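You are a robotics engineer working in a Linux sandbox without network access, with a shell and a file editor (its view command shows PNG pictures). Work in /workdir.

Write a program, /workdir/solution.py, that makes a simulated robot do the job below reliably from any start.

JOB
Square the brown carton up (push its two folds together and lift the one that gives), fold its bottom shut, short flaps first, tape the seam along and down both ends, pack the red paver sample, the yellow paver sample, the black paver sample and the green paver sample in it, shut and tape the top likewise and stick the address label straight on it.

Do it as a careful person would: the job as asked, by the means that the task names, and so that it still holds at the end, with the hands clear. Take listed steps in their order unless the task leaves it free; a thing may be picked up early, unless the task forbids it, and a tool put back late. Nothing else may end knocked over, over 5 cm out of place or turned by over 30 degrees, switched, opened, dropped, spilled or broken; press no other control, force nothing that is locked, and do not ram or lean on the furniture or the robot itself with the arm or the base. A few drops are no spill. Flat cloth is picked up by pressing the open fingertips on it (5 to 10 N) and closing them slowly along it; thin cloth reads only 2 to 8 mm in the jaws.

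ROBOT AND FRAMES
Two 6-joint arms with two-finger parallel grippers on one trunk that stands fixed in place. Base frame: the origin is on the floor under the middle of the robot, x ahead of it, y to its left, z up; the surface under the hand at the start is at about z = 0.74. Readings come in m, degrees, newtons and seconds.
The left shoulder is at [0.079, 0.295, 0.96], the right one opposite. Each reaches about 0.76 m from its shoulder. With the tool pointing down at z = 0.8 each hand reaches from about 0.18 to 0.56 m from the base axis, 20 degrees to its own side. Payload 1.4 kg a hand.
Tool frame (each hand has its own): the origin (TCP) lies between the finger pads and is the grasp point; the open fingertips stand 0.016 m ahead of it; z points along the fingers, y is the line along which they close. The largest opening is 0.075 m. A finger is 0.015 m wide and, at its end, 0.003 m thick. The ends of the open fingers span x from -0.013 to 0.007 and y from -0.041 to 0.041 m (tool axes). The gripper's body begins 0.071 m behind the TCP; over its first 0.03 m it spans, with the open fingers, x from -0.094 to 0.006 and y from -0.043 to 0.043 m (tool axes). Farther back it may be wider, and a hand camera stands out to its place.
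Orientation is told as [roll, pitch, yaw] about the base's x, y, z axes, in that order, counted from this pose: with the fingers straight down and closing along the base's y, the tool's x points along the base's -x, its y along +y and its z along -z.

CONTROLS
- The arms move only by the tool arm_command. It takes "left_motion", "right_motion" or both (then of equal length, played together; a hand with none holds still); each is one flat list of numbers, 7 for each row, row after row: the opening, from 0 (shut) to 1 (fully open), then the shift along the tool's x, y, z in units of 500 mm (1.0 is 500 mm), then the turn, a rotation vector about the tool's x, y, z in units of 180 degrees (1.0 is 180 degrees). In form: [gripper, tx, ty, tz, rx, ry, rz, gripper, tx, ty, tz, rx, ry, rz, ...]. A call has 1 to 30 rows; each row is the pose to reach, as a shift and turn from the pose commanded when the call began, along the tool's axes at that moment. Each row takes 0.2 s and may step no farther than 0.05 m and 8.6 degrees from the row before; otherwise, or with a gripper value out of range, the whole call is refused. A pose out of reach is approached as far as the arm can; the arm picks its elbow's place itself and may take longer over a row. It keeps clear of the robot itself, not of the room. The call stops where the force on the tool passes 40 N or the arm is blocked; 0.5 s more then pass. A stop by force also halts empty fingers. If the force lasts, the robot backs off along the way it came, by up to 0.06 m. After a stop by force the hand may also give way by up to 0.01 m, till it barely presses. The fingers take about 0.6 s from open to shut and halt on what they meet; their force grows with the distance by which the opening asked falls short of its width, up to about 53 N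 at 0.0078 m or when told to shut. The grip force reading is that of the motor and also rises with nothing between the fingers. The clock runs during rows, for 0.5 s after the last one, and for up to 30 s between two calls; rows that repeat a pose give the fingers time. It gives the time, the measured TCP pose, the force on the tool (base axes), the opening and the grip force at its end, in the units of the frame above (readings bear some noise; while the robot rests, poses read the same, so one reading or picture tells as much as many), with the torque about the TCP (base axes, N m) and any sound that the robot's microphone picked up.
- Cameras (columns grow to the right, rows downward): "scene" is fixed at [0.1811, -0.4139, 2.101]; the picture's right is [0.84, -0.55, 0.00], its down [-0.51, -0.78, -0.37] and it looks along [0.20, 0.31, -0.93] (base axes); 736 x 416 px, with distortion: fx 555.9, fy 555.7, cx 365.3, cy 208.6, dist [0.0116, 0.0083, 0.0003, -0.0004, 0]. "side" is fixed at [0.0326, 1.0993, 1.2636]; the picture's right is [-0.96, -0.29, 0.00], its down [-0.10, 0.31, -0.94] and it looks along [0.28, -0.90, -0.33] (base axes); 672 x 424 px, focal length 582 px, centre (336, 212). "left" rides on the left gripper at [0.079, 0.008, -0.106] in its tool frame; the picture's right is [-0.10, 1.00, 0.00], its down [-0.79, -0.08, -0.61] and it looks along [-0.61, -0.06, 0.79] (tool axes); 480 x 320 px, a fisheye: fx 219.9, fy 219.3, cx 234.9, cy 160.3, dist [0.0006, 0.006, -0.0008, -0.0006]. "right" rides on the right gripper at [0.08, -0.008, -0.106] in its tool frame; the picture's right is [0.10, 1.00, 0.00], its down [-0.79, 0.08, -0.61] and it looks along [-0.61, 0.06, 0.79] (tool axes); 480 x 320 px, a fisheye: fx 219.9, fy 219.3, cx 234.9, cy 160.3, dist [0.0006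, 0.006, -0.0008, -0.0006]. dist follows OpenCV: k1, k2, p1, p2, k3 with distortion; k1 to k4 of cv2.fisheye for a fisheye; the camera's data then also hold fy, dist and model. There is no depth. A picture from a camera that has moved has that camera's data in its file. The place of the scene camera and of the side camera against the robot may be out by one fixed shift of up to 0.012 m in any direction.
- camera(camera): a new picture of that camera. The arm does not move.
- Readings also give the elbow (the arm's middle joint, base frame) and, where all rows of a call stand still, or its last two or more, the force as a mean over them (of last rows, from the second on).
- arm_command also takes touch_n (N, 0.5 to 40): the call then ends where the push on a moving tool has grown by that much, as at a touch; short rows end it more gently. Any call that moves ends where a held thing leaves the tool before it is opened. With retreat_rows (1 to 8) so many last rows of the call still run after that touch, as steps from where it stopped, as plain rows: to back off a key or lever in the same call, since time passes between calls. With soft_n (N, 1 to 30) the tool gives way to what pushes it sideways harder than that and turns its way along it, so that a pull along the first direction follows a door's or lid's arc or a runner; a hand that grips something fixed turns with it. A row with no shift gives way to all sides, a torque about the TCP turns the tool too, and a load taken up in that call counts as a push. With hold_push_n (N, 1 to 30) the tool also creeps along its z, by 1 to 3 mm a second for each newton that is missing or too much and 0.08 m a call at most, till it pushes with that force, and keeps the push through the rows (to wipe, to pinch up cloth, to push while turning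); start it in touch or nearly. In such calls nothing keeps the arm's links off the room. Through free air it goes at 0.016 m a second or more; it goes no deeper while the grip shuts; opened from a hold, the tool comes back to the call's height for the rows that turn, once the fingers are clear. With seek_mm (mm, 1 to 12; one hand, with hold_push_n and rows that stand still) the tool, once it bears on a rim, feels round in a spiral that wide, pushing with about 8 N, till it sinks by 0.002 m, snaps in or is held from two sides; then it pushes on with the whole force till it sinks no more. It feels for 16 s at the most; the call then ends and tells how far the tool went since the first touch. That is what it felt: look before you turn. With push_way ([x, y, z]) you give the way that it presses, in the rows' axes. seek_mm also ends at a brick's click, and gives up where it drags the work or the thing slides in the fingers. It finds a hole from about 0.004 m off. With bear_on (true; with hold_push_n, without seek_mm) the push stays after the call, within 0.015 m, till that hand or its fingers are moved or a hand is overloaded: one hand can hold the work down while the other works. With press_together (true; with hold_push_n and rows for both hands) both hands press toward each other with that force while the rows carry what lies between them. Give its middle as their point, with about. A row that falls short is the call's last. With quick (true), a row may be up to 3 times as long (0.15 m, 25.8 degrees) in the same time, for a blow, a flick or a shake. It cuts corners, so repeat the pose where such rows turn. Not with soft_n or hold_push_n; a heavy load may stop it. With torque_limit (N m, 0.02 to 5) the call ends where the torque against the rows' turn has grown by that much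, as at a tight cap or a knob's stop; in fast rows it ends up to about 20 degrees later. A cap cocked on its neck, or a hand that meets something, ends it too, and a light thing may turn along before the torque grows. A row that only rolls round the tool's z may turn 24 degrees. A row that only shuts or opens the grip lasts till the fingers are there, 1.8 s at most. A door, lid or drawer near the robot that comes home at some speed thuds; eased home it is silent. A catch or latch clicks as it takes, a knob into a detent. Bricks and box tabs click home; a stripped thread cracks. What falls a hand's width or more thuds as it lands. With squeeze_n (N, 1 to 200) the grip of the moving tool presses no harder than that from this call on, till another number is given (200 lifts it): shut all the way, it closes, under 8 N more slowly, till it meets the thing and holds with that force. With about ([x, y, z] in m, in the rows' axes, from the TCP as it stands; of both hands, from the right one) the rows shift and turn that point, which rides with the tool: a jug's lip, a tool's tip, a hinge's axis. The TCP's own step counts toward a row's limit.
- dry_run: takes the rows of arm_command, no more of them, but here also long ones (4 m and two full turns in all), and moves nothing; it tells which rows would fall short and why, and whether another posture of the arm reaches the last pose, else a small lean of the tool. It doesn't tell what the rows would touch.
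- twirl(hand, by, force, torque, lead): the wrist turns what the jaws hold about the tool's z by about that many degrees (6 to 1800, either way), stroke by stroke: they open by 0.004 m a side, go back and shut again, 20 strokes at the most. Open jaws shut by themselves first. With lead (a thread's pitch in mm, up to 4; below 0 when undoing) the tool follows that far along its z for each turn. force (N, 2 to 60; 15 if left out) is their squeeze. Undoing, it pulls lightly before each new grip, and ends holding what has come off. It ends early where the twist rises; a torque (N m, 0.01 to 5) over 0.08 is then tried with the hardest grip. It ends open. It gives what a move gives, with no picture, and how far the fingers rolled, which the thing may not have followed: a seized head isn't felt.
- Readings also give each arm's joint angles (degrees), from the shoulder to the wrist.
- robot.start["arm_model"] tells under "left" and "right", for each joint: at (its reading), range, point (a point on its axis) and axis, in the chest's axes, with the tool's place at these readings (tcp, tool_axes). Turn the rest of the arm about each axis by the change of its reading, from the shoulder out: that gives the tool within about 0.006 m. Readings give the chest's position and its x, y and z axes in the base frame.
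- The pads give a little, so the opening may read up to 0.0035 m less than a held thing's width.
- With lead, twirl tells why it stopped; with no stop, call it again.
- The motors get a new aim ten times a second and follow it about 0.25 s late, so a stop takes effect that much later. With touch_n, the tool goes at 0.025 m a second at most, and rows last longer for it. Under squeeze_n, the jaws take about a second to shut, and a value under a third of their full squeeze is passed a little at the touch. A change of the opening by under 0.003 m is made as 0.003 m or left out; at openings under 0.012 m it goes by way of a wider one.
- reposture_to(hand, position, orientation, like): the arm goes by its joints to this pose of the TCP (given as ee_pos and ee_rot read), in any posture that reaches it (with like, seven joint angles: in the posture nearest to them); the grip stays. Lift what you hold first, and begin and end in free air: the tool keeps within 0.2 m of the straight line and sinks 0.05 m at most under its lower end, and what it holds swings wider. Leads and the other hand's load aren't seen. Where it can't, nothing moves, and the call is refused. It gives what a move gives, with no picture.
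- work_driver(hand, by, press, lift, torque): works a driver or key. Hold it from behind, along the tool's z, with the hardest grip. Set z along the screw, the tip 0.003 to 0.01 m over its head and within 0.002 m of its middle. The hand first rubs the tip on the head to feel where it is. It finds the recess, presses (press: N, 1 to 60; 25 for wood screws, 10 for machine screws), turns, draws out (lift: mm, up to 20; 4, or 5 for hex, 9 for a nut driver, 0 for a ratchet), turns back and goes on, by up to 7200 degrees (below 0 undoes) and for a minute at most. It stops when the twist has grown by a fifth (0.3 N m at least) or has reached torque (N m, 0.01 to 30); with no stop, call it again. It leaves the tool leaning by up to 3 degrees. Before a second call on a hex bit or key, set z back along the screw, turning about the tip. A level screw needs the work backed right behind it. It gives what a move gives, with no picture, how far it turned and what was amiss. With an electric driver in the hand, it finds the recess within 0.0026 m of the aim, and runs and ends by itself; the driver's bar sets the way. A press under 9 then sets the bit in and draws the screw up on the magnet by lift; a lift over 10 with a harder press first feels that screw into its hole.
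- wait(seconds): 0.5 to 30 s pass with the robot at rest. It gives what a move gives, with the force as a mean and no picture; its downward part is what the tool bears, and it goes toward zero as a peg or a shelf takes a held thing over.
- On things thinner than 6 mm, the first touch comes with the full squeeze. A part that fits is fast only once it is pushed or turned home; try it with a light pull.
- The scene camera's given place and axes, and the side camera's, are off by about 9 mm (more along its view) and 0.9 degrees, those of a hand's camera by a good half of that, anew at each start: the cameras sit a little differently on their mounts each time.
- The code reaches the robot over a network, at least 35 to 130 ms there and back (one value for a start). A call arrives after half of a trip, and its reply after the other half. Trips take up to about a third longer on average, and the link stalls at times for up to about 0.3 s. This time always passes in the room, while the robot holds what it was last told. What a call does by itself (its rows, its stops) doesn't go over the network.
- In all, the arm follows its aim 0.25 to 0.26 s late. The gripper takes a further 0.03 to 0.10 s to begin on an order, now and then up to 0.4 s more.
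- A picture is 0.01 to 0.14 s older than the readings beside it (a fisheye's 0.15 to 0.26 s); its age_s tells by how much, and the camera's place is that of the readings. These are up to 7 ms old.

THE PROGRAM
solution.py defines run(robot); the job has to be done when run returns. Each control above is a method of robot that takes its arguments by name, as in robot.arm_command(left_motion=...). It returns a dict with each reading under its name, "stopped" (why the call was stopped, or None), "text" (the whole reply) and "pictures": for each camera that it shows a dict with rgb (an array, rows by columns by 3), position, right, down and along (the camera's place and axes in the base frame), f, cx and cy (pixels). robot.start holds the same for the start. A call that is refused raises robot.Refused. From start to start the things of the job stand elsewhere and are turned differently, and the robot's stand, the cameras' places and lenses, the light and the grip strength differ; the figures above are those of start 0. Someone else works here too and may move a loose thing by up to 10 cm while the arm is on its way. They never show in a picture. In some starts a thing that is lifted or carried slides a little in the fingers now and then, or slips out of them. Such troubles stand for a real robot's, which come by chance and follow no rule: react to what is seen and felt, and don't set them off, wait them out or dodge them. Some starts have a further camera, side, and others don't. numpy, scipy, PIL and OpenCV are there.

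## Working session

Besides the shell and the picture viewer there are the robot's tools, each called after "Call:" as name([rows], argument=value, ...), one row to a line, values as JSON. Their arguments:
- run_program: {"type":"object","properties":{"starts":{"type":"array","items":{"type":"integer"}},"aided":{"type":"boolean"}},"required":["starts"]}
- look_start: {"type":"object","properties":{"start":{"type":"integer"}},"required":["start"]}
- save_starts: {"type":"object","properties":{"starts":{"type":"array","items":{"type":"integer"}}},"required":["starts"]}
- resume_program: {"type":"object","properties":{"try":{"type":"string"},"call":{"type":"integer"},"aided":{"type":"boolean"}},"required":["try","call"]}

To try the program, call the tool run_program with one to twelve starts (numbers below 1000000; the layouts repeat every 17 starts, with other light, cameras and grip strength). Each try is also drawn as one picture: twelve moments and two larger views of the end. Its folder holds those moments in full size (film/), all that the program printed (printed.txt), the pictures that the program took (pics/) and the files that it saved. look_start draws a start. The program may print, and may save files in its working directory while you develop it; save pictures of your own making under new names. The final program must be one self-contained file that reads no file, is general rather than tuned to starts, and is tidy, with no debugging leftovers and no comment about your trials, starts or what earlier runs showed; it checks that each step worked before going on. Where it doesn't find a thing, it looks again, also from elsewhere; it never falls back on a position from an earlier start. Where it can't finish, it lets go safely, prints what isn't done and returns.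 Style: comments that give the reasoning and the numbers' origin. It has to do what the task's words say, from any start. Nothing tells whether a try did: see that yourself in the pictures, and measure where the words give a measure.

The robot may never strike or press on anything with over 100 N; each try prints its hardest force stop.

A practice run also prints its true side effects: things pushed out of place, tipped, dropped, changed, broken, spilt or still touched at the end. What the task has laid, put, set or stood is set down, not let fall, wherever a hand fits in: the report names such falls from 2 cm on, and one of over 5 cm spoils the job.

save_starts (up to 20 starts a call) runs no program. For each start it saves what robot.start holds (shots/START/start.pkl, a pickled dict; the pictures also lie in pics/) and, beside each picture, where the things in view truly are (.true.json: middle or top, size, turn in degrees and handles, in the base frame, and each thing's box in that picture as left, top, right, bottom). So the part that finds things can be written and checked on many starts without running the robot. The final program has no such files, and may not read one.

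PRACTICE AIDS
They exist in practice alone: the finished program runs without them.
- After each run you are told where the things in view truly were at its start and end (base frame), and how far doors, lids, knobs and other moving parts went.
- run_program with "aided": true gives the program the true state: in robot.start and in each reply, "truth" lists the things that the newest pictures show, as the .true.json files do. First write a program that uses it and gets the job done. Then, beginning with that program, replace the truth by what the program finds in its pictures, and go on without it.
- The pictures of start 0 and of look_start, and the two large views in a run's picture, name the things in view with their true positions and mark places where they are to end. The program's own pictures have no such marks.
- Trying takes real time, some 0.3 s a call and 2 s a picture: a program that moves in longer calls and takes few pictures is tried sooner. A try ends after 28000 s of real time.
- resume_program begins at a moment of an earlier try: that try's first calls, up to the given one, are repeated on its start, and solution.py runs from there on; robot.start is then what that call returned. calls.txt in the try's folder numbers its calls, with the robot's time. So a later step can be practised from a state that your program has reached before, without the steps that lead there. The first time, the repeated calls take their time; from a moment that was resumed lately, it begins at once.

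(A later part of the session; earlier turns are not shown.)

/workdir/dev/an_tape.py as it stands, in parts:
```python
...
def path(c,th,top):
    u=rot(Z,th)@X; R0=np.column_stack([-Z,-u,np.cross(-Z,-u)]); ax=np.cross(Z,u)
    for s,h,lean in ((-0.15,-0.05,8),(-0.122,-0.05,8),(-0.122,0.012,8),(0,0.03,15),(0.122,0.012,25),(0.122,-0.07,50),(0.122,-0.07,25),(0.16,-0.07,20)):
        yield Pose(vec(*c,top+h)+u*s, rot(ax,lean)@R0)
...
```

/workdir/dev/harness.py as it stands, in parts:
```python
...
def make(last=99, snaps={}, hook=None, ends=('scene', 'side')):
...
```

```bash
cd /workdir; cat dev/core.py
```

```text
import re
from reg import *

PARK = vec(-75, 5, 90, 70, 90, 0)
SURVEY = {'left': [[-45, 12, 124, 49, 53, 52], [1, 39, 83, 58, 50, 63], [9, -11, 144, 18, 77, 111], [38, 5, 118, 35, 115, 50], [27, 22, 91, 52, 109, 26], [19, 42, 51, 81, 119, 41], [26, 12, 130, -9, 110, -83], [13, 34, 70, 73, 65, -105], [4, 44, 67, 78, 55, -88]],
          'right': [[-47, 17, 116, 41, 49, 42], [0, 7, 128, 36, 51, 86], [36, 19, 78, 82, 117, 49], [24, 25, 73, 62, 104, 33], [12, 33, 63, 71, 59, -37], [41, 0, 136, 21, 124, -109], [20, 0, 141, -2, 95, -107], [0, 35, 70, 71, 60, -112], [-20, 34, 81, 80, 75, -102]]}
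FLEX = vec(0, 0.05, 0.05, 0.27, 0.1, 0.1)
PLAY = vec(0.16, 0.07, 0.07, 0.07, 0.07, 0.07)
DRAG = vec(0.35, 0.7, 0.8, 1.4, 1.2, 1.3)
STIFF = vec(80, 80, 80, 10, 10, 10)
TIP = vec(-0.003, 0, 0.014)
MARKS = np.array([[3.5, -40.1, 15.1], [3.5, 40.1, 15.1], [3.3, -62.3, -70.8], [4.0, 63.4, -63.2]]) / 1000


class Failed(Exception):
    pass


class Upset(Failed):
    pass


def weight_torque(kin, q, masses):
    T, P, A = kin.frames(q)
    tau = np.zeros(6)
    for j, m, c in masses(T, P):
        d = c - P[:j + 1]
        tau[:j + 1] += 9.81 * m * (A[:j + 1, 1] * d[:, 0] - A[:j + 1, 0] * d[:, 1])
    return tau


def link_masses(T, P):
    return ((1, 1.2, (P[1] + P[2]) / 2), (2, 0.9, (P[2] + P[3]) / 2), (3, 0.45, (P[3] + P[4]) / 2),
            (4, 0.4, P[4]), (5, 0.7, T @ vec(-0.044, 0, -0.09)))


def pushing(T, force, point):
    T = Pose(T.p, T.R)
    T.bears = (-np.asarray(force, float), point)
    return T


def steps(a, b, v=0.2, w=35, least=1):
    d, ang = a.gap(b)
    fa, fb = getattr(a, 'bears', None), getattr(b, 'bears', None)
    point = (fb or fa or (0, 0 * Z))[1]
    fa, fb = (f[0] if f else 0 * Z for f in (fa, fb))
    n = max(int(max(d / (v * 0.2), ang / (w * 0.2), np.linalg.norm(fb - fa) / 3)) + 1, least)
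    return [pushing(a.toward(b, t), -fa - t * (fb - fa), point) for t in np.arange(1, n + 1) / n]


def through(start, poses, v=0.2, w=35):
    out = []
    for T in poses:
        out += steps(out[-1] if out else start, T, v, w)
    return out


class Arm:
    def __init__(self, side, reading):
        self.side, self.kin = side, Kinematics(side)
        self.offset, self.base, self.mount = np.zeros(6), Pose(), None
        self.opening = 1.0
        self.load, self.carried = (0.0, 0 * Z), np.zeros((0, 4))
        self.bias, self.lead = np.zeros(6), np.zeros(6)
        self.read(reading)
        self.cmd, self.first, self.unsure = self.motor, self.q, True
        self.goal = self.at

    def read(self, r):
        s = self.side
        if s + '_ee_pos' in r:
            self.motor = Pose(r[s + '_ee_pos'], rpy_to_R(r[s + '_ee_rot']))
            q = self.kin.inverse(self.motor)
            rough = np.array(r[s + '_joint angles'])[[0, 1, 3, 4, 5, 6]]
            self.q = rough if q is None or np.abs(q - rough).max() > 0.3 else (q + rough) / 2
            self.force, self.torque = np.array(r[s + '_ft_force']), np.array(r[s + '_ft_torque'])
            self.width, self.squeeze = r[s + '_grip_width'], r[s + '_grasp_force']

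    def load_torque(self, q, push=None):
        T, P, A = self.kin.frames(q)
        tau = np.zeros(6)
        for force, point in ((-9.81 * self.load[0] * Z, self.load[1]), push or (0 * Z, 0 * Z)):
            tau += (np.cross(T @ point - P, force) * A).sum(1)
        return tau

    def bend(self, q):
        return self.offset + FLEX * (weight_torque(self.kin, q, link_masses) + self.load_torque(q))

    def pose_of(self, q):
        return self.base @ self.kin.forward(q + self.bend(q))

    @property
    def at(self):
        return self.pose_of(self.q)

    @property
    def miss(self):
        return self.at.gap(self.goal)[0]

    def joints_for(self, T):
        q = self.kin.inverse(self.base.inv() @ T)
        return None if q is None else q - self.bend(q)

    def margin(self, T):
        q = self.kin.inverse(self.base.inv() @ T)
        if q is None:
            return -99.0
        q = q - self.offset
        return min((q - self.kin.LOW).min(), (self.kin.HIGH - q).min(), q[2] - 22)

    def grounded(self, T, force, least):
        """T with the fingertips pushing sideways, and down so hard that they stay on the table even where nothing pushes back."""
        q = self.kin.inverse(self.base.inv() @ T)
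        if q is None:
            return T
        tool, P, A = self.kin.frames(q)
        J = np.cross(A, tool @ TIP - P)
        rise = (J[:, 2] / STIFF) @ J
        return pushing(T, force - Z * (least + max(rise @ force / rise[2], 0)), TIP)

    def line(self, *poses, v=0.2, w=35):
        return through(self.goal, poses, v, w)

    def swing(self, T, v=0.2, w=35, start=None):
        q0, q1 = self.joints_for(start or self.goal), self.joints_for(T)
        if q1 is None:
            raise Failed('the %s hand cannot reach %s' % (self.side, T))
        P = [self.pose_of(q0 + (q1 - q0) * t) for t in np.linspace(0, 1, 9)]
        d, ang = np.max([a.gap(b) for a, b in zip(P, P[1:])], 0) * 8
        n = int(max(d / (v * 0.2), ang / (w * 0.2))) + 1
        return [self.pose_of(q0 + (q1 - q0) * (i + 1) / n) for i in range(n)]

    def motor_rows(self, path, rest):
        """Poses to command so that the hand truly follows the path."""
        last = self.joints_for(self.goal)
        rows = []
        for T in path + [path[-1]] * rest:
            q = self.joints_for(T)
            if q is None:
                raise Failed('the %s hand cannot reach %s' % (self.side, T))
            if last is not None:
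                self.lead = np.clip(self.lead + 3 * (q - last), -DRAG, DRAG)
            if rest and len(rows) == len(path) + rest - 1:
                self.lead = np.zeros(6)
            last = q
            q = q + self.lead + self.bias - np.degrees(self.load_torque(q, getattr(T, 'bears', None)) / STIFF)
            q = np.clip(q, np.maximum(self.kin.LOW + 0.3, [-999, -999, 17, -999, -999, -999]), self.kin.HIGH - 0.3)
            rows.append(self.kin.forward(q))
        return rows


class Rig:
    def __init__(self, robot):
        self.robot = robot
        self.left, self.right = Arm('left', robot.start), Arm('right', robot.start)
        self.arms = (self.left, self.right)
        self.scene_pose = None
        self.heard = ''

    def other(self, arm):
        return self.left if arm is self.right else self.right

    def call(self, name, **kw):
        r = getattr(self.robot, name)(**kw)
        self.heard += str(r.get('heard') or '')
        for a in self.arms:
            a.read(r)
        return r

    def send(self, rows, **kw):
        """Play motor poses, 30 rows a call; the reason if the robot stopped them."""
        while True:
            fine = {a: [a.cmd] for a in rows}
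            for row in zip(*rows.values()):
                d, ang = np.max([p[-1].gap(T) for p, T in zip(fine.values(), row)], 0)
                k = int(max(d / 0.048, ang / 8.3)) + 1
                for p, T in zip(fine.values(), row):
                    p += [p[-1].toward(T, j / k) for j in range(1, k + 1)]
            total = len(p) - 1
            size = -(-total // -(-total // 30))
            motion = {}
            for a, p in fine.items():
                D = [a.cmd.inv() @ T for T in p[1:size + 1]]
                motion[a.side + '_motion'] = [float(x) for T in D for x in (a.opening, *(T.p / 0.5), *(rotvec(T.R) / np.pi))]
            reply = self.call('arm_command', **motion, **kw)
            stop, short = reply['stopped'], re.search(r'(left|right) hand out of reach.*?row (\d+).*?short by ([\d.]+) m', reply['text'])
            if short and not stop:      # such a row is the call's last, and its command ends somewhere on its way
                row = int(short.group(2))
                for a, p in fine.items():
                    left_over = float(short.group(3)) / (p[row].gap(p[row - 1])[0] + 1e-6) * (a.side == short.group(1))
                    a.cmd, a.goal, a.lead, a.unsure = p[row].toward(p[row - 1], min(left_over, 1)), a.at, np.zeros(6), True
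                return short.group(0)
            if not stop:
                for a, p in fine.items():
                    a.cmd = p[size]
                if size == total:
                    return None
                rows = {a: p[size + 1:] for a, p in fine.items()}
                continue
            # Any stop sets the commands of both hands to where the hands are.
            row = re.search(r'row (\d+)', stop)
            row = min(int(row.group(1)), size) if row else size
            idle = {a: a.cmd for a in self.arms if a not in rows}
            for a in self.arms:
                a.cmd = a.motor
            if 'left the tool' in stop and not any(a.load[0] for a in rows):     # a flap leaves the fingers often
                rows = {a: p[row:] for a, p in fine.items()}
                rows.update({a: [T] * (total + 1 - row) for a, T in idle.items()})
                continue
            for a, p in fine.items():
                if "row's line" in stop:
                    line = [S.toward(T, t) for S, T in zip(p, p[1:row + 1]) for t in np.linspace(0, 1, 11)]
                    a.cmd, a.unsure = min(line, key=lambda T: np.linalg.norm(T.p - a.motor.p)), True
                a.goal, a.lead = a.at, np.zeros(6)
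            for a, T in idle.items():
                if "row's line" in stop and T.gap(a.cmd)[0] > 0.008:
                    self.send({a: [T] * 2})
                else:
                    a.goal = a.at
            return stop

    def move(self, paths, rest=2, **kw):
        n = max(len(p) for p in paths.values())
        stop = self.send({a: a.motor_rows(list(p) + [p[-1]] * (n - len(p)), rest) for a, p in paths.items()}, **kw)
        if not stop:
            for a, p in paths.items():
                a.goal = p[-1]
        for a in paths:
            if a.load[0] and (a.width < 0.012 or 'left the tool' in (stop or '')):
                raise Upset('the %s hand lost its load' % a.side)
        return stop

    def go(self, arm, *poses, v=0.2, w=35, **kw):
        return self.move({arm: arm.line(*poses, v=v, w=w)}, **kw)

    def both(self, *pairs, v=0.2, w=35, **kw):
        """Both hands pass their poses, given as (left, right), at the same moments."""
        paths = {a: [a.goal] for a in self.arms}
        for pair in pairs:
            n = max(len(steps(p[-1], T, v, w)) for p, T in zip(paths.values(), pair))
            for p, T in zip(paths.values(), pair):
                p += steps(p[-1], T, v, w, n)
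        return self.move({a: p[1:] for a, p in paths.items()}, **kw)

    def jump(self, arm, T, **kw):
        return self.move({arm: arm.swing(T)}, **kw)

    def grip(self, arm, opening, rows=3, **kw):
        arm.opening = opening
        return self.move({arm: [arm.goal] * rows}, rest=0, **kw)

    def trim(self, *arms, tol=0.0015, tries=2):
        """Take out what friction and load left between the goal and the hand (free air only)."""
        for _ in range(tries):
            off = [a for a in arms if a.miss > tol or a.at.gap(a.goal)[1] > 1.0]
            if not off:
                return
            for a in off:
                e = a.joints_for(a.goal) - a.q
                a.lead = np.clip(4 * e, -DRAG, DRAG)
                a.bias += e - np.clip(e, -DRAG, DRAG)
            self.move({a: [a.goal] * 2 for a in off})

    def resync(self, arm):
        """Commands are relative; where the last one is not known exactly, an absolute one (in free air) makes it known."""
        if not arm.unsure:
            return
        q = arm.joints_for(arm.goal) - np.degrees(arm.load_torque(arm.q) / STIFF)
        T = arm.kin.forward(q)
        try:
            self.call('reposture_to', hand=arm.side, position=T.p.tolist(), orientation=[float(x) for x in R_to_rpy(T.R)], like=np.insert(q, 2, 0).tolist())
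        except self.robot.Refused:
            return
        arm.cmd, arm.bias, arm.lead, arm.unsure = T, np.zeros(6), np.zeros(6), False

    def look(self, camera):
        p = Picture(self.call('camera', camera=camera)['pictures'][camera])
        for a in self.arms:
            if a.side == camera:
                p.q, p.lag = a.q, np.tanh((a.q - a.kin.inverse(a.cmd)) / 0.3)
                if a.mount is None:
                    a.mount = a.motor.inv() @ p.pose
                p.pose = a.pose_of(a.q + PLAY * p.lag) @ a.mount
        if camera == 'scene' and self.scene_pose:
            p.pose = self.scene_pose
        return p

    def park(self, *arms):
        self.move({a: a.swing(a.pose_of(PARK)) for a in arms or self.arms})


def finger_marks(pictures):
    """Pixels of the two fingertips and the fingers' two outer corners; the hand stays put in its own pictures."""
    g = np.percentile(np.array([p.rgb.max(-1) for p in pictures], np.float32), 85, axis=0)
    g = cv2.resize(g.astype(np.float32), None, fx=4, fy=4, interpolation=cv2.INTER_CUBIC)
    dark, light = np.median(g[1080:1200, 760:1160]), np.median(g[200:400, 500:1400])
    n, lab = cv2.connectedComponents((g < 0.55 * dark + 0.45 * light).astype(np.uint8))
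    hand = lab == np.bincount(lab[1080:1200, 760:1160].ravel(), minlength=n)[1:].argmax() + 1
    v, u = np.nonzero(hand[:1100])
    marks = []
    for side, dv, du in ((-1, 1, 0), (1, 1, 0), (-1, 0, 1), (1, 0, 1)):
        half = (u - 940) * side > 0
        s = (-dv * v + du * side * u)[half]
        top = s > s.max() - 4
        marks.append((u[half][top].mean(), v[half][top].mean()))
    return (np.array(marks) + 0.5) / 4 - 0.5


def level_hit(T, rays, z=TABLE):
    d = rays @ T.R.T
    return (T.p + d * ((z - T.p[2]) / d[:, 2])[:, None])[:, :2]


def calibrate(rig, scene, shots):
    """Fit the scene camera's pose and each arm's joint zeros, base and camera mount to the pictures."""
    grid = Grid()
    ref = texture(scene, grid)[0]
    given = scene.pose
    mounts = {a: a.mount for a in rig.arms}
    marks = {a: shots[a][0].local_rays(finger_marks(shots[a])) for a in rig.arms}
    spread = np.r_[[0.009] * 3, [0.012] * 3, np.tile(np.r_[0.008, 0.015, 0.015, [0.04] * 3, [0.006] * 3, [0.008] * 3, 0.012, 0.012, 0.006, 0.004, 0.006], 2)]

    def apply(z):
        x = z * spread
        for a, y in zip(rig.arms, (x[6:23], x[23:])):
            a.offset, a.mount = np.degrees(y[:6]), nudged(mounts[a], y[6:12])
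            a.base = Pose().turned(X, np.degrees(y[15]), a.kin.base).turned(Y, np.degrees(y[16]) - 0.5, a.kin.base).shifted(y[12:15])
            # The hand's axes are read degrees off, its place only millimetres: so the likeliest base undoes the joints' shift.
            a.base = a.base.shifted(a.kin.forward(a.first).p - a.kin.forward(a.first + a.offset).p)
        return nudged(given, x[:6])

    def camera_pose(a, p):
        return a.pose_of(p.q + PLAY * p.lag) @ a.mount

    def misses(z):
        S = apply(z)
        return [level_hit(camera_pose(a, p), rays) - level_hit(S, seen) for a, p, rays, seen in pairs]

    def residual(z):
        out = [m.ravel() / 0.006 for m in misses(z)]
        for a in rig.arms:
            d = a.mount.inv() @ (MARKS if a is rig.right else MARKS[[1, 0, 3, 2]] * [1, -1, 1])
            out.append((d / np.linalg.norm(d, axis=1)[:, None] - marks[a]).ravel() / 0.002)
        return np.concatenate(out + [z])

    z = np.zeros(len(spread))
    for final in (False, True):
        scene.pose = apply(z)
        ref = texture(scene, grid)[0]
        pairs = []
        for a in rig.arms:
            for p in shots[a]:
                found = locate(p, ref, grid, camera_pose(a, p), final)
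                if found and len(found[1]) >= 20:
                    pick = np.random.default_rng(0).permutation(len(found[1]))[:60]
                    pairs.append((a, p, p.local_rays(found[1][pick]), scene.local_rays(scene.project(found[2][pick]))))
        for _ in range(3):
            z = least_squares(residual, z, max_nfev=4, loss='soft_l1', f_scale=2.0).x
            rms = np.array([np.sqrt((m ** 2).mean()) for m in misses(z)])
            if rms.max() < 0.003:
                break
            pairs.pop(rms.argmax())
    rig.scene_pose = scene.pose = apply(z)
    for a in rig.arms:
        a.goal = a.pose_of(a.kin.inverse(a.cmd))
        for p in shots[a]:
            p.pose = camera_pose(a, p)
    return min(sum(p[0] is a for p in pairs) for a in rig.arms)
```

```bash
cd /workdir; cat dev/harness.py dev/show.py dev/flaps.py dev/plan.py dev/shape.py
```

```text
"""Practice harness: logs, extra pictures, checkpoints."""
import sys, glob, os
os.environ.setdefault('OMP_NUM_THREADS', '1')
sys.path.insert(0, '/workdir/dev')
import job, core, see
from job import *
from dbg import *
from xh import body
cv2.setNumThreads(1)
HELP = ('look', 'travel', 'park', 'release', 'lay', 'look', 'views', 'carrying', '<lambda>', '<listcomp>')
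def where():
    f = sys._getframe(1)
    while f and (not f.f_code.co_filename.endswith('job.py') or f.f_code.co_name in HELP): f = f.f_back
    return f'{f.f_code.co_name}:{f.f_lineno}' if f else '?'
def xyz(T): return '(%.3f %.3f %.0f)' % (*T.p[:2], yaw_of(T))
def true_pose(name, near):
    T = S['truth'] or []
    key = dict(label='address label', carton='brown carton', gun='red tape gun').get(name, 'paver sample')
    c = [t for t in T if t['name'] == key]
    if not c: return None
    t = min(c, key=lambda t: np.linalg.norm(np.array(t['centre'][:2]) - near.p[:2]))
    P = on_table(*t['centre'][:2], t['yaw'] + 90 * (name not in ('gun', 'carton')))
    return (P.along(0.1415, -0.051, 0) if name == 'gun' else P), t.get('tilt'), t['centre'][2]
J = dict(snaps={}, job=None)
_move, _spot, _box, _fit = Rig.move, Job.spot_in, Job.see_box, job.fit
def move(rig, paths, *a, **kw):
    j, w = J['job'], where(); heard = len(rig.heard)
    try: stop = _move(rig, paths, *a, **kw)
    except Failed as e: say(w, 'EXC', e); raise
    B = j.box or Pose()
    txt = [f"{a.side[0]} e{(B.R.T @ (a.at.p - a.goal.p) * 1000).round().astype(int)} F{(B.R.T @ a.force).round().astype(int)} w{a.width * 1000:.1f}" for a in rig.arms if a in paths or np.abs(getattr(a.goal, 'bears', (0 * Z,))[0]).max() > 0]
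    if not w.startswith('survey'): say(w, *txt, 'STOP ' + stop[:90] if stop else '', rig.heard[heard:][:60])
    for key, cams in J['snaps'].items():
        if w.startswith(key): look(j, w.replace(':', ''), *cams)
    return stop
def look(j, tag, *cams):
    cams = [c for c in cams or ('side',) if c != 'side' or 'side' in J['cams']] or ['scene']
    snap(j.rig, tag, *cams)
    b = body()
    say('  snap', tag, b and xyz(b)[:-1] + ' z%.0f)' % (1000 * thing('brown carton left wall')['centre'][2]), angles())
def spot_in(j, pictures, name):
    ok = _spot(j, pictures, name)
    t = name in j.at and true_pose(name, j.at[name])
    say('  SEE', name, ok, name in j.at and xyz(j.at[name]), t and ('err', ((j.at[name].p - t[0].p)[:2] * 1000).round().astype(int), round(wrap(yaw_of(j.at[name]) - yaw_of(t[0]), 180)), 'tilt', t[1]), 'share %.2f' % J['share'])
    return ok
def fit_(pictures, kind, shape, guess, extra=(), **kw):
    r = _fit(pictures, kind, shape, guess, extra, **kw); J['share'] = r[2]
    if extra:
        b = body(); c = thing('brown carton')
        say('  FIT', where(), 'guess', xyz(guess), 'got', xyz(r[0]), np.round(r[1]), 'share %.2f' % r[2], 'true', b and xyz(b), c and (c['centre'], c['yaw'], c['tilt']), 'wall', wall()[0], angles())
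    return r
Rig.move, Job.spot_in, job.fit = move, spot_in, fit_
def plan_of(j):
    out = []
    for name, step in j.steps():
        out += [(name + ' short', j.fold_short_flaps), (name + ' long', j.fold_long_flaps)] if step == j.shut else [(name, step)]
    return out
def make(last=99, snaps={}, hook=None, ends=('scene', 'side')):
    @guarded
    def run(robot):
        J['snaps'], first = snaps, 0
        if robot.start.get('time_s', 0) > 0:
            key = np.r_[robot.start['time_s'], robot.start['left_ee_pos'], robot.start['right_ee_pos']]
            found = min(glob.glob('/workdir/runs/*/ck_*.key'), key=lambda f: np.abs(np.loadtxt(f) - key).max())
            run_, name = found.split('/')[-2], found.split('/')[-1][3:-4]
            j = restore(run_, name, robot); first = int(name); J['cams'] = j.cams; say('resumed', found, np.abs(np.loadtxt(found) - key).max())
        else:
            j = S['obj'] = Job(robot); j.cams = J['cams'] = list(robot.start['pictures'])
        J['job'] = j
        for a in j.rig.arms: a.unsure = getattr(a, 'unsure', False)
        if hook: hook(j)
        for i, (name, step) in list(enumerate(plan_of(j)))[first:last + 1]:
            say('=== STEP', i, name)
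            try: step()
            except Exception as e:
                print('FAILED', i, name, [f'{f.name}:{f.lineno}' for f in traceback.extract_tb(e.__traceback__) if f.filename.endswith('job.py')], repr(e)[:120])
                say(traceback.format_exc()[-500:]); look(j, 'fail', 'scene', 'side', 'left', 'right'); checkpoint('crash', j)
                return
            if i: look(j, 'end%02d' % i, *ends)
            r = j.rig.call('wait', seconds=0.5)
            checkpoint('%02d' % (i + 1), j); np.savetxt('ck_%02d.key' % (i + 1), np.r_[r['time_s'], r['left_ee_pos'], r['right_ee_pos']])
        print('done to', i)
    return run
"""Compact view of a run's log: python dev/show.py RUN [from-regex] [max lines]"""
import sys, re, glob
d = sorted(glob.glob('/workdir/runs/' + (sys.argv[1] if len(sys.argv) > 1 else '') + '*'))[-1]
lines = open(d + '/log.txt').read().split('\n'); pat = sys.argv[2] if len(sys.argv) > 2 else ''; n = int(sys.argv[3]) if len(sys.argv) > 3 else 200
i = next((i for i, l in enumerate(lines) if re.search(pat, l)), 0); out = []
def flaps(l):
    v = dict(re.findall(r'(\w+)=(-?\d+)', l))
    return ' '.join(f'{k}{v[k]}' for k in ('lw', 'rbf', 'lbf', 'fbf', 'Kbf', 'rtf', 'ltf', 'ftf', 'Ktf') if k in v and (abs(int(v[k])) > 2 or k == 'lw'))
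for l in lines[i:]:
    if not l.startswith('[') or 'checkpoint' in l and 'crash' in l or 'Traceback' in l: continue
    l = re.sub(r'\[ +', '[', re.sub(r' +', ' ', l))
    if ' snap ' in l:
        m = re.search(r'\((.*?)\)', l); t = ' | ' + (m.group(1).replace('0.', '.') if m else '') + ' ' + flaps(l)
        if out: out[-1] += t
        continue
    if ' ODD ' in l and 'stopped' in l: continue
    if ' FIT ' in l: l = re.sub(r' wall .*', '', l)[:150].replace('0.', '.')
    out.append(l.replace('fold_right_flap', 'SR').replace('fold_left_flap', 'SL').replace('fold_long_flaps', 'G').replace("('err', array(", 'err').replace(' w0.0', '').rstrip()[:190])
print(d); print('\n'.join(out[:n]))
from plan import *

LONG, WIDE, FLAP = 0.112, 0.0766, 0.075     # half length and half width to the walls' middles; a flap's depth
SIDES = {'right': 0, 'far': 90, 'left': 180, 'near': -90}


def hinge(side, angle, H):
    """Frame on a flap's hinge, z up the flap; at angle 0 (standing) it has the box's axes."""
    turn = Pose(R=rot(Z, SIDES[side]))
    return turn @ Pose((LONG if side in ('left', 'right') else WIDE, 0, H), rot(Y, -angle)) @ turn.inv()


def on_flap(side, angle, H, radius, across, R, off=0.004):
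    """Hand with its tip on the outer face of a flap, and the direction in which it pushes."""
    F, out = hinge(side, angle, H), rot(Z, SIDES[side]) @ X
    return tip_at(F @ (off * out + across * np.abs(np.cross(Z, out)) + radius * Z), R), -F.R @ out


def pinch(side, angle, H, radius=0.05):
    return hinge(side, angle, H) @ Pose((-0.06, 0, radius), aim(0, 50))


def fork(H, tilt, rise=0.0):
    return Pose((0, -0.072, H - 0.007), rot(X, -tilt)) @ tip_at((-0.074, -0.006, rise), aim(0, 38))


def straddle(H, y=0.0, rise=0.0):
    return tip_at((-0.07, y, H + 0.008 + rise), aim(0, 45))
from shape import *

PLATFORM = (Pose((0.02, 0, 0.70)), vec(0.15, 0.6, 0.20))


def body_balls(arm, Q):
    """Centres (postures x balls x 3) and radii of the hand, its load and the two long links."""
    p, R, P, _ = arm.kin.chain(np.atleast_2d(Q) + arm.offset)
    hand = np.r_[hand_balls(arm.opening * 0.075), arm.carried]
    t = np.linspace(0.15, 1, 6)[:, None]
    links = [P[:, [i]] + t * (P[:, [i + 1]] - P[:, [i]]) for i in (1, 2)]
    centres = np.concatenate([p[:, None] + hand[:, :3] @ R.transpose(0, 2, 1), *links], 1)
    return arm.base @ centres, np.r_[hand[:, 3], [0.042] * 12]


def clearance(arm, Q, blocks, other=None, floor=True):
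    C, r = body_balls(arm, Q)
    gap = C[..., 2] - TABLE + (0 if floor else 0.05 * (r < 0.01) + 0.01)
    for T, half in blocks:
        d = np.abs((C - T.p) @ T.R) - half
        gap = np.minimum(gap, np.linalg.norm(np.maximum(d, 0), axis=-1) + np.minimum(d.max(-1), 0))
    if other:
        D, s = body_balls(other, other.q)
        d2 = (C * C).sum(-1)[..., None] + (D[0] * D[0]).sum(-1) - 2 * C @ D[0].T
        gap = np.minimum(gap, (np.sqrt(np.maximum(d2, 0)) - s).min(-1) - 0.02)
    return (gap - r).min(-1)


def ease(arm, poses, blocks, margin=20.0, room=0.025):
    """1 where the arm has its margin to the joint limits and room to the blocks at all poses; below 0 where it can't be there."""
    Q = [arm.kin.inverse(arm.base.inv() @ T) for T in poses]
    if any(q is None for q in Q):
        return -9.0
    Q = np.array(Q) - arm.offset
    joints = arm.kin.room(Q).min() / margin
    return min(joints, 1.0, clearance(arm, Q, blocks + [PLATFORM], floor=False).min() / room) if joints > 0 else joints


def route(arm, T, blocks, other=None, room=0.028):
    """Joint-space corners of a way to T that keeps `room` from everything, less only near its two ends."""
    q0, q1 = arm.joints_for(arm.goal), arm.joints_for(T)
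    if q1 is None:
        raise Failed('the %s hand cannot reach its place' % arm.side)
    ends = np.minimum(0.7 * clearance(arm, [q0, q1], blocks, other), clearance(arm, [q0, q1], blocks, other)) - 0.002
    reach = vec(0.4, 0.45, 0.35, 0.25, 0.2, 0.1) * np.pi / 180      # metres that a degree moves the hand
    far = lambda a, b: np.linalg.norm((a - b) * reach, axis=-1)

    def free(a, b):
        Q = np.linspace(a, b, int(far(a, b) / 0.012) + 2)
        need = np.minimum(room, np.minimum(ends[0] + 0.15 * far(Q, q0), ends[1] + 0.15 * far(Q, q1)))
        return (clearance(arm, Q, blocks, other) >= need).all()

    if free(q0, q1):
        return [q1]
    # Corners to try: the two ends lifted or drawn back, the straight way with the shoulder raised, and random postures round it.
    backed = [arm.joints_for(E.along(0, 0, -back).shifted(0, 0, up)) for E in (arm.goal, T) for back in (0, 0.06) for up in (0.06, 0.12, 0.2)]
    backed = [q for q in backed if q is not None] + [q - lift * np.eye(6)[1] for q in np.linspace(q0, q1, 7) for lift in (10, 20, 32)]
    rng, n = np.random.default_rng(0), 900
    V = q0 + np.clip(rng.uniform(-0.3, 1.3, (n, 1)), 0, 1) * (q1 - q0) + rng.normal(0, 1, (n, 6)) * rng.choice([6, 12, 25], (n, 1))
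    V = np.concatenate([np.reshape(backed, (-1, 6)), V])
    keep = (arm.kin.room(V) > 4) & (clearance(arm, V, blocks, other) > room)
    rank = (far(V, q0) + far(V, q1)) * (np.arange(len(V)) >= len(backed))
    V = V[keep][np.argsort(rank[keep])][:150]
    outs, ins = [v for v in V if free(q0, v)], [v for v in V if free(v, q1)]
    pairs = sorted(((a, b) for a in outs for b in ins), key=lambda p: far(q0, p[0]) + far(*p) + far(p[1], q1))
    for a, b in pairs[:150] + pairs[150::9]:
        if free(a, b):
            return [a, b, q1] if far(a, b) else [a, q1]
    if room > 0.012:
        return route(arm, T, blocks, other, room / 2)
    raise Failed('the %s hand finds no free way' % arm.side)


def way(rig, arm, T, blocks):
    path = []
    for q in route(arm, T, blocks + [PLATFORM], rig.other(arm)):
        path += arm.swing(arm.pose_of(q), start=path[-1] if path else None)
    return path[:-1] + [T]


def travel(rig, arm, T, blocks, *then, v=0.1):
    path = way(rig, arm, T, blocks)
    if not arm.unsure:
        return rig.move({arm: path + through(T, then, v)})
    stop = rig.move({arm: path})
    rig.resync(arm)
    return stop or (rig.go(arm, *then, v=v) if then else None)
from core import *


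def hand_balls(width):
    """The hand as balls (x, y, z, radius) in its tool frame."""
    h = width / 2
    finger = [(-0.003, 0.002, 0.012, 0.004), (-0.004, 0.003, -0.005, 0.006), (-0.002, 0.007, -0.03, 0.007), (-0.025, 0.007, -0.03, 0.007),
              (-0.004, 0.013, -0.06, 0.011), (-0.04, 0.012, -0.055, 0.011), (-0.08, 0.013, -0.07, 0.011)]
    balls = [(x, s * (h + y), z, r) for x, y, z, r in finger for s in (-1, 1)]
    balls += [(x, y, -0.086, 0.015) for x in (-0.009, -0.044, -0.079) for y in (-0.03, 0, 0.03)]
    balls += [(-0.044, 0, -0.125, 0.033), (-0.044, 0, -0.166, 0.042), (0.083, 0, -0.112, 0.02), (0.05, 0, -0.115, 0.01), (0.02, 0, -0.115, 0.012)]
    return np.array(balls)


def placed(T, balls):
    return np.c_[T @ balls[:, :3], balls[:, 3]]


def arm_balls(kin, T, width):
    q = kin.inverse(T)
    if q is None:
        return placed(T, hand_balls(width))
    P = kin.frames(q)[1]
    links = [(*(a + t * (b - a)), 0.042) for a, b in ((P[1], P[2]), (P[2], P[3])) for t in np.linspace(0.15, 1, 6)]
    return np.r_[placed(T, hand_balls(width)), links]


GUN_BALLS = np.array([(0, 0, z, 0.013) for z in (-0.014, 0.014)] + [(-0.105 + 0.03 * np.cos(a), 0.06 + 0.03 * np.sin(a), 0, 0.03) for a in np.arange(8) * np.pi / 4]
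                     + [(x, 0.033, 0, 0.018) for x in np.linspace(-0.28, -0.17, 5)] + [(-0.04, 0.018, z, 0.018) for z in (-0.012, 0.012)])


def between(a, b):
    return (np.linalg.norm(a[:, None, :3] - b[:, :3], axis=-1) - a[:, None, 3] - b[:, 3]).min()


def from_block(balls, T, half):
    d = np.abs(T.inv() @ balls[:, :3]) - half
    return np.linalg.norm(np.maximum(d, 0), axis=1) + np.minimum(d.max(1), 0) - balls[:, 3]


def aim(azimuth, dip, roll=0.0):
    """Tool axes with the fingers pointing toward azimuth, dip degrees below the level; at roll 0 they close level and the camera is below."""
    return rot(Z, azimuth) @ rot(Y, dip - 90) @ DOWN @ rot(Z, roll)


def tip_at(p, R):
    return Pose(np.asarray(p) - R @ TIP, R)
```

```bash
cd /workdir; cat > solution.py <<'EOF'
import sys; sys.path.insert(0, '/workdir/dev')
import harness
run = harness.make(last=99, snaps={}, ends=('scene',))
EOF
cat dev/see.py; cat dev/dbg.py
```

```text
from flaps import *
from collections import namedtuple
from scipy.optimize import minimize

# Lowest and highest log_colour of each kind of surface, counted from the table's green.
COLOURS = {'card': ((-1.6, -0.24, 0.28), (0.5, 0.02, 1.4)), 'red': ((-1.3, -0.9, 0.42), (0.4, -0.24, 1.6)),
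           'yellow': ((-0.8, 0.02, 0.5), (0.7, 0.4, 1.6)), 'green': ((-0.9, 0.07, -0.15), (0.4, 0.4, 0.3)),
           'black': ((-1.7, -0.3, -0.03), (-0.24, -0.09, 0.2)), 'white': ((0.35, -0.3, -0.25), (2, 0, 0.25)),
           'gun': ((-1.2, -0.9, 0.76), (0.4, 0.06, 1.8)), 'table': ((-0.75, -0.22, -0.13), (0.35, 0.07, 0.25))}
BLEND = vec(0.12, 0.05, 0.1)


def likeness(picture, kind):
    low, high = (np.float32(v) for v in COLOURS[kind])
    inside = (np.minimum(picture.colour - low, high - picture.colour) / np.float32(BLEND)).min(-1)
    return np.clip(inside + 0.5, 0, 1)


def evidence(picture, kind):
    """+1 where a pixel speaks for a thing of that kind, -1 where against it, 0 where an arm is in the way."""
    own = likeness(picture, kind)
    against = np.minimum(likeness(picture, 'table'), 1 - own) if kind == 'card' else 1 - own
    return (own - against) * picture.free


def table_green(pictures):
    grid, found = Grid(0.004), []
    for p in pictures:
        C = blur(log_colour(p.sample(p.rgb, grid.points(TABLE))), 1.0)
        C = C[table_mask(C) & (np.linalg.norm(grid.xy - p.pose.p[:2], axis=-1) < 1.6 * (p.pose.p[2] - TABLE))]
        found.append(C[C[:, 1] >= np.median(C[:, 1])] if len(C) else C)
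    return np.median(np.concatenate(found), 0)


def prepare(picture, green, balls):
    """Colours counted from the table's, and the pixels that the arms (balls) leave free."""
    C = log_colour(picture.rgb) - np.float32(green)
    S = blur(C, 2.0)
    table = (np.abs(S[..., 1]) < 0.04) & (np.abs(S[..., 2]) < 0.07)
    if picture.fisheye and table.mean() > 0.03:     # the hand cameras set their exposure anew for each picture
        C[..., 0] -= np.percentile(S[..., 0][table], 55)
    near = np.linalg.norm(balls[:, None, :3] - balls[:, :3], axis=-1) < 0.05
    balls = ((balls[:, None] + balls) / 2)[np.triu(near)]
    local = picture.pose.inv() @ balls[:, :3]
    dist = np.linalg.norm(local, axis=1)
    free = np.ones(C.shape[:2], np.uint8)
    for (u, v), r, d, z in zip(picture.lens(local), balls[:, 3], dist, local[:, 2]):
        if z > 0.25 * d and d > r + 0.03:
            cv2.circle(free, (int(u), int(v)), int(picture.f[0] * (r + 0.004 + 0.006 * d) / d * 1.1), 0, -1)
    if picture.fisheye:
        v, u = np.indices(free.shape)
        free[np.hypot(u - picture.c[0], v - picture.c[1]) > 1.03 * picture.f[0]] = 0
    picture.colour, picture.free = C, free.astype(np.float32)
    return picture


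def on_table(x, y, yaw):
    return Pose((x, y, TABLE), rot(Z, yaw))


def yaw_of(T):
    return np.degrees(np.arctan2(T.R[1, 0], T.R[0, 0]))


def brick(x, y, z):
    return np.array([(a, b, c) for a in x for b in y for c in z])


def drum(x, y, r, z):
    return np.array([(x + r * np.cos(a), y + r * np.sin(a), c) for a in np.arange(16) * np.pi / 8 for c in z])


# Things as lists of convex parts, standing on z = 0.
PAVER = [brick((-0.0375, 0.0375), (-0.0225, 0.0225), (0, 0.035))]
LABEL = [brick((-0.057, 0.057), (-0.038, 0.038), (0.075,))]
GUN = [drum(-0.105, 0.06, 0.054, (0.005, 0.053)), brick((-0.295, -0.164), (0.022, 0.044), (0.013, 0.045))]
FLAT = [brick((-0.11, 0.26), (-0.124, 0.124), (0, 0.007))]


def lying(corner):
    """The opened carton on its front wall; corner is the angle at its left fold."""
    a = np.radians(np.clip(corner, 2, 110))
    top = 0.153 * vec(np.cos(a), 0, np.sin(a))
    floor = brick((-LONG, LONG), (-0.124, 0.124), (0,))
    return [np.r_[floor, floor + top]]


def standing(H, flaps, corner=90):
    """Four walls up to H, and those flaps that stand or lean at a given angle."""
    skew = np.array([[1, 0, 0], [np.cos(np.radians(corner)), np.sin(np.radians(corner)), 0], [0, 0, 1]])
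    parts = []
    for side, turn in SIDES.items():
        out, across = ((LONG, WIDE) if turn % 180 == 0 else (WIDE, LONG))
        R = rot(Z, turn)
        parts.append(brick((out - 0.0015, out + 0.0015), (-across, across), (0, H)) @ R.T)
        if side in flaps:
            parts.append(hinge(side, flaps[side], H) @ (brick((-0.0015, 0.0015), (0.003 - across, across - 0.003), (0, FLAP)) @ R.T))
    if not flaps:
        parts = [np.concatenate(parts)]
    return [p @ skew for p in parts]


class Window:
    """A picture's evidence as a plain pinhole camera at its place sees it, aimed at a ball of the room."""

    def __init__(self, picture, kind, centre, radius, step):
        z = centre - picture.pose.p
        d = np.linalg.norm(z)
        x = unit(np.cross(picture.pose.R[:, 1], z))
        self.pose, self.f = Pose(picture.pose.p, np.column_stack([x, np.cross(z / d, x), z / d])), d / step
        self.half = int(self.f * min(radius / np.sqrt(max(d * d - radius * radius, 1e-6)), 1.5))
        v, u = np.indices((2 * self.half + 1,) * 2) - self.half
        self.image = picture.sample(evidence(picture, kind), self.pose @ np.stack([u, v, 0 * u + self.f], -1))

    def cover(self, parts):
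        mask = np.zeros(self.image.shape, np.uint8)
        for part in parts:
            P = (part - self.pose.p) @ self.pose.R
            uv = (P[:, :2] / np.maximum(P[:, 2:], 0.01) * self.f + self.half) * 16
            cv2.fillConvexPoly(mask, cv2.convexHull(uv.astype(np.int32)), 1, shift=4)
        return mask > 0


Fit = namedtuple('Fit', 'pose values share area')


def fit(pictures, kind, shape, guess, extra=(), reach=0.03):
    """Pose on the table at which shape(*extra) best covers the pixels of its kind; extra holds (guess, spread) in degrees.
    Also gives the extra values and the share of the thing's visible pixels that have its colour."""
    parts = shape(*(e[0] for e in extra))
    points = np.concatenate(parts)
    centre = (points.min(0) + points.max(0)) / 2
    size = np.linalg.norm(points - centre, axis=1).max()
    step = 0.0005 + size / 200
    windows = [Window(p, kind, guess @ centre, size + reach, step) for p in pictures]
    scale = vec(0.01, 0.01, np.degrees(0.01 / size), *(e[1] for e in extra))

    def place(z):
        x = z * scale
        return guess @ Pose().turned(Z, x[2], centre).shifted(x[0], x[1], 0), x[3:] + [e[0] for e in extra]

    def covered(z):
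        T, values = place(z)
        placed_parts = [T @ p for p in (shape(*values) if extra else parts)]
        return np.concatenate([w.image[w.cover(placed_parts)] for w in windows])

    # What the pictures leave open stays near the guess: a step of one scale costs as much as a strip 1 mm wide along the thing.
    cost = lambda z: (np.hypot(z, 0.3).sum() * size * 0.001 / step ** 2) - covered(z).sum()
    z = np.zeros(len(scale))
    for wide in (reach / 0.02, 0.5):
        z = minimize(cost, z, method='Nelder-Mead', options=dict(initial_simplex=np.r_[[z], z + wide * np.eye(len(z))], xatol=0.03, fatol=1e9)).x
    w = covered(z)
    return Fit(*place(z), w[w > 0].sum() / max(np.abs(w).sum(), 0.2 * len(w) / len(windows), 1), w.sum() * step ** 2)


def search(pictures, kind, parts, turns, allowed, skip=()):
    """Best place for a thing, by the outline of its top, among the places that allowed(xy) passes; skip lists blocks that it cannot be in."""
    grid = Grid(0.004, (0.12, 0.85))
    P = grid.points(TABLE + max(p[:, 2].max() for p in parts))
    total, count = 0, 0.3
    for p in pictures:
        steep = np.float32(np.linalg.norm(P[..., :2] - p.pose.p[:2], axis=-1) < 1.2 * (p.pose.p[2] - P[0, 0, 2]))
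        total, count = total + p.sample(evidence(p, kind), P) * steep, count + p.sample(p.free, P) * steep
    seen = np.float32(total / count)
    for T, half in skip:
        seen[(np.abs((P - T.p) @ T.R)[..., :2] < half[:2]).all(-1)] = -0.3
    n = int(max(np.linalg.norm(p[:, :2], axis=1).max() for p in parts) / grid.step) + 5
    best, barred = [], ~allowed(grid.xy)
    for yaw in turns:
        inside = np.zeros((2 * n + 1,) * 2, np.uint8)
        for p in parts:
            cv2.fillConvexPoly(inside, cv2.convexHull(np.int32(np.round((p @ rot(Z, yaw).T)[:, 1::-1] / grid.step)) + n), 1)
        ring = np.float32(dilate(inside, 4) & ~dilate(inside, 1))
        score = cv2.filter2D(seen, -1, inside / np.float32(inside.sum()) - 0.6 * ring / ring.sum(), borderType=cv2.BORDER_CONSTANT) - 9 * barred
        best.append((score.max(), *grid.xy[np.unravel_index(score.argmax(), score.shape)], yaw))
    return on_table(*max(best)[1:])


def table_limits(scene):
    """x of the table's near edge (the first row of the map that is largely green) and of the white board behind the work."""
    grid = Grid(0.004, (0.12, 0.9), (-0.45, 0.3))
    P, x = grid.points(TABLE), grid.xy[:, 0, 0]
    green = scene.sample(np.float32(blur(scene.colour, 1.0)[..., 1] > -0.08), P).mean(1)
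    white = scene.sample(likeness(scene, 'white') * scene.free, P)[:, grid.xy[0, :, 1] < -0.03].mean(1)
    edge = x[np.argmax(green > 0.25)]
    return edge, np.r_[x[(white > 0.15) & (x > edge + 0.35)], edge + 0.5].min()
"""Development helpers: logging, picture saving, checkpoints."""
import pickle, time, os, traceback
import cv2, numpy as np
np.set_printoptions(precision=3, suppress=True, linewidth=200)
S = dict(n=0, t=0.0, truth=None, t0=time.time(), npic=0, tag='')
def say(*a):
    with open('log.txt', 'a') as f: print(f"[{S['n']}|{S['t']:.0f}]", *a, file=f)
class Spy:
    def __init__(self, robot):
        self._r = robot; self.start = robot.start; self.Refused = robot.Refused; S['truth'] = robot.start.get('truth')
    def __getattr__(self, name):
        def f(**kw):
            r = getattr(self._r, name)(**kw); S['n'] += 1
            S['t'] = r.get('time_s', S['t']); S['truth'] = r.get('truth', S['truth']); S['last'] = r
            odd = [f'{k}: {v}' for k, v in r.items() if k not in ('text', 'truth', 'pictures', 'time_s', 'taken') and not any(w in k for w in ('mean force', 'stops so far', 'stopped in', '_ee_', '_ft_', '_grip_w', '_grasp_f', 'joint', 'elbow', 'chest')) and v]
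            if odd: say('ODD', name, odd)
            with open('trace.txt', 'a') as g: print(S['n'], name, {k: v for k, v in kw.items() if 'motion' not in k}, r['text'].replace('\n', '; '), file=g)
            for c, p in r.get('pictures', {}).items():
                n = f"p{S['n']:03d}_{S['tag']}_{c}"
                cv2.imwrite(n + '.png', p['rgb'][..., ::-1])
                pickle.dump(({k: v for k, v in p.items() if k != 'rgb'}, S['truth']), open(n + '.pk', 'wb'))
            return r
        return f
def snap(rig, tag, *cams):
    S['tag'] = tag
    out = [rig.look(c) for c in cams or ('scene', 'side')]
    S['tag'] = ''
    return out
def thing(name):
    t = [t for t in S['truth'] or [] if t['name'] == name]
    return t[0] if t else None
def angles():
    return ' '.join(f"{''.join(w[0] for w in t['name'].split()[2:])if 'back b' not in t['name'] else 'Kbf'}={t['now']:.0f}".replace('btf', 'Ktf') for t in sorted(S['truth'] or [], key=lambda t: t['name'][-8:]) if 'now' in t)
def carton():
    t = thing('brown carton'); i = thing('brown carton inside')
    return f"carton {t and (t['centre'], t['yaw'], t['tilt'])} in {i and (i.get('top', i.get('centre')), i['yaw'])} | {angles()}"
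def state(a):
    return f"{a.side[0]} at{a.at} err{((a.at.p - a.goal.p) * 1000).round(1)} {a.at.gap(a.goal)[1]:.1f}d F{a.force.round(0)} w{a.width * 1000:.1f}"
def checkpoint(name, obj):
    rig = obj if hasattr(obj, 'robot') else obj.rig
    r, rig.robot = rig.robot, None
    pickle.dump((S['n'], obj), open(f'ck_{name}.pkl', 'wb')); rig.robot = r
    say('checkpoint', name, 'call', S['n'], 'real', round(time.time() - S['t0']))
def restore(run, name, robot):
    S['n'], obj = pickle.load(open(f'/workdir/runs/{run}/ck_{name}.pkl', 'rb'))
    rig = obj if hasattr(obj, 'robot') else obj.rig
    rig.robot = robot; S['obj'] = obj
    return obj
def guarded(f):
    def run(robot):
        try: f(Spy(robot))
        except Exception:
            say(traceback.format_exc()[-900:]); print(traceback.format_exc()[-200:])
            if 'obj' in S: checkpoint('crash', S['obj'])
        say('end real', round(time.time() - S['t0']))
    return run
def cam_pose(arm, eye, target, free=lambda T: True):
    """A reachable hand pose whose camera sits at eye and sees target in the upper middle of its picture."""
    from kin import Pose, unit, rot, X, Z
    best = None
    z = unit(np.asarray(target) - eye)
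    x0 = unit(np.cross(z, Z + 0.01 * X))
    for a in range(0, 360, 10):
        x = rot(z, a) @ x0
        for tilt in (10, 20):
            C = Pose(eye, np.column_stack([x, np.cross(z, x), z])).turned(x, -tilt)
            T = C @ arm.mount.inv()
            if arm.margin(T) > 2 and free(T):
                s = min(arm.margin(T), 10) - abs(arm.joints_for(T)[5]) * 0.02
                if best is None or s > best[0]: best = s, T

def torques(a):
    """Joint deflection (deg) and joint torque from the reported wrench."""
    q = a.kin.inverse(a.cmd)
    return (a.q - q), a.kin.jacobian(a.q).T @ np.r_[a.force, a.torque]

def wall():
    t = [t['now'] if 'back wall' not in t['name'] else 180 - t['now'] for t in S['truth'] if 'wall' in t['name'] and 'now' in t]
    c = thing('brown carton')
    return t and round(t[0], 1), c and (c['centre'], c['yaw'], c['tilt'])
def truth_blocks(T=None):
    from kin import Pose, rot, Z
    return [(t['name'], Pose(t['centre'], rot(Z, t['yaw'])), np.array(t['size']) / 2) for t in T or S['truth'] if 'size' in t and 'centre' in t and 'carton' not in t['name']]
def clear(arm, T, blocks):
    from shape import arm_balls, from_block
    b = arm_balls(arm.kin, T, arm.opening * 0.075)
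    return min((round(float(from_block(b, P, h).min()), 3), n) for n, P, h in blocks), int(arm.margin(T))
```

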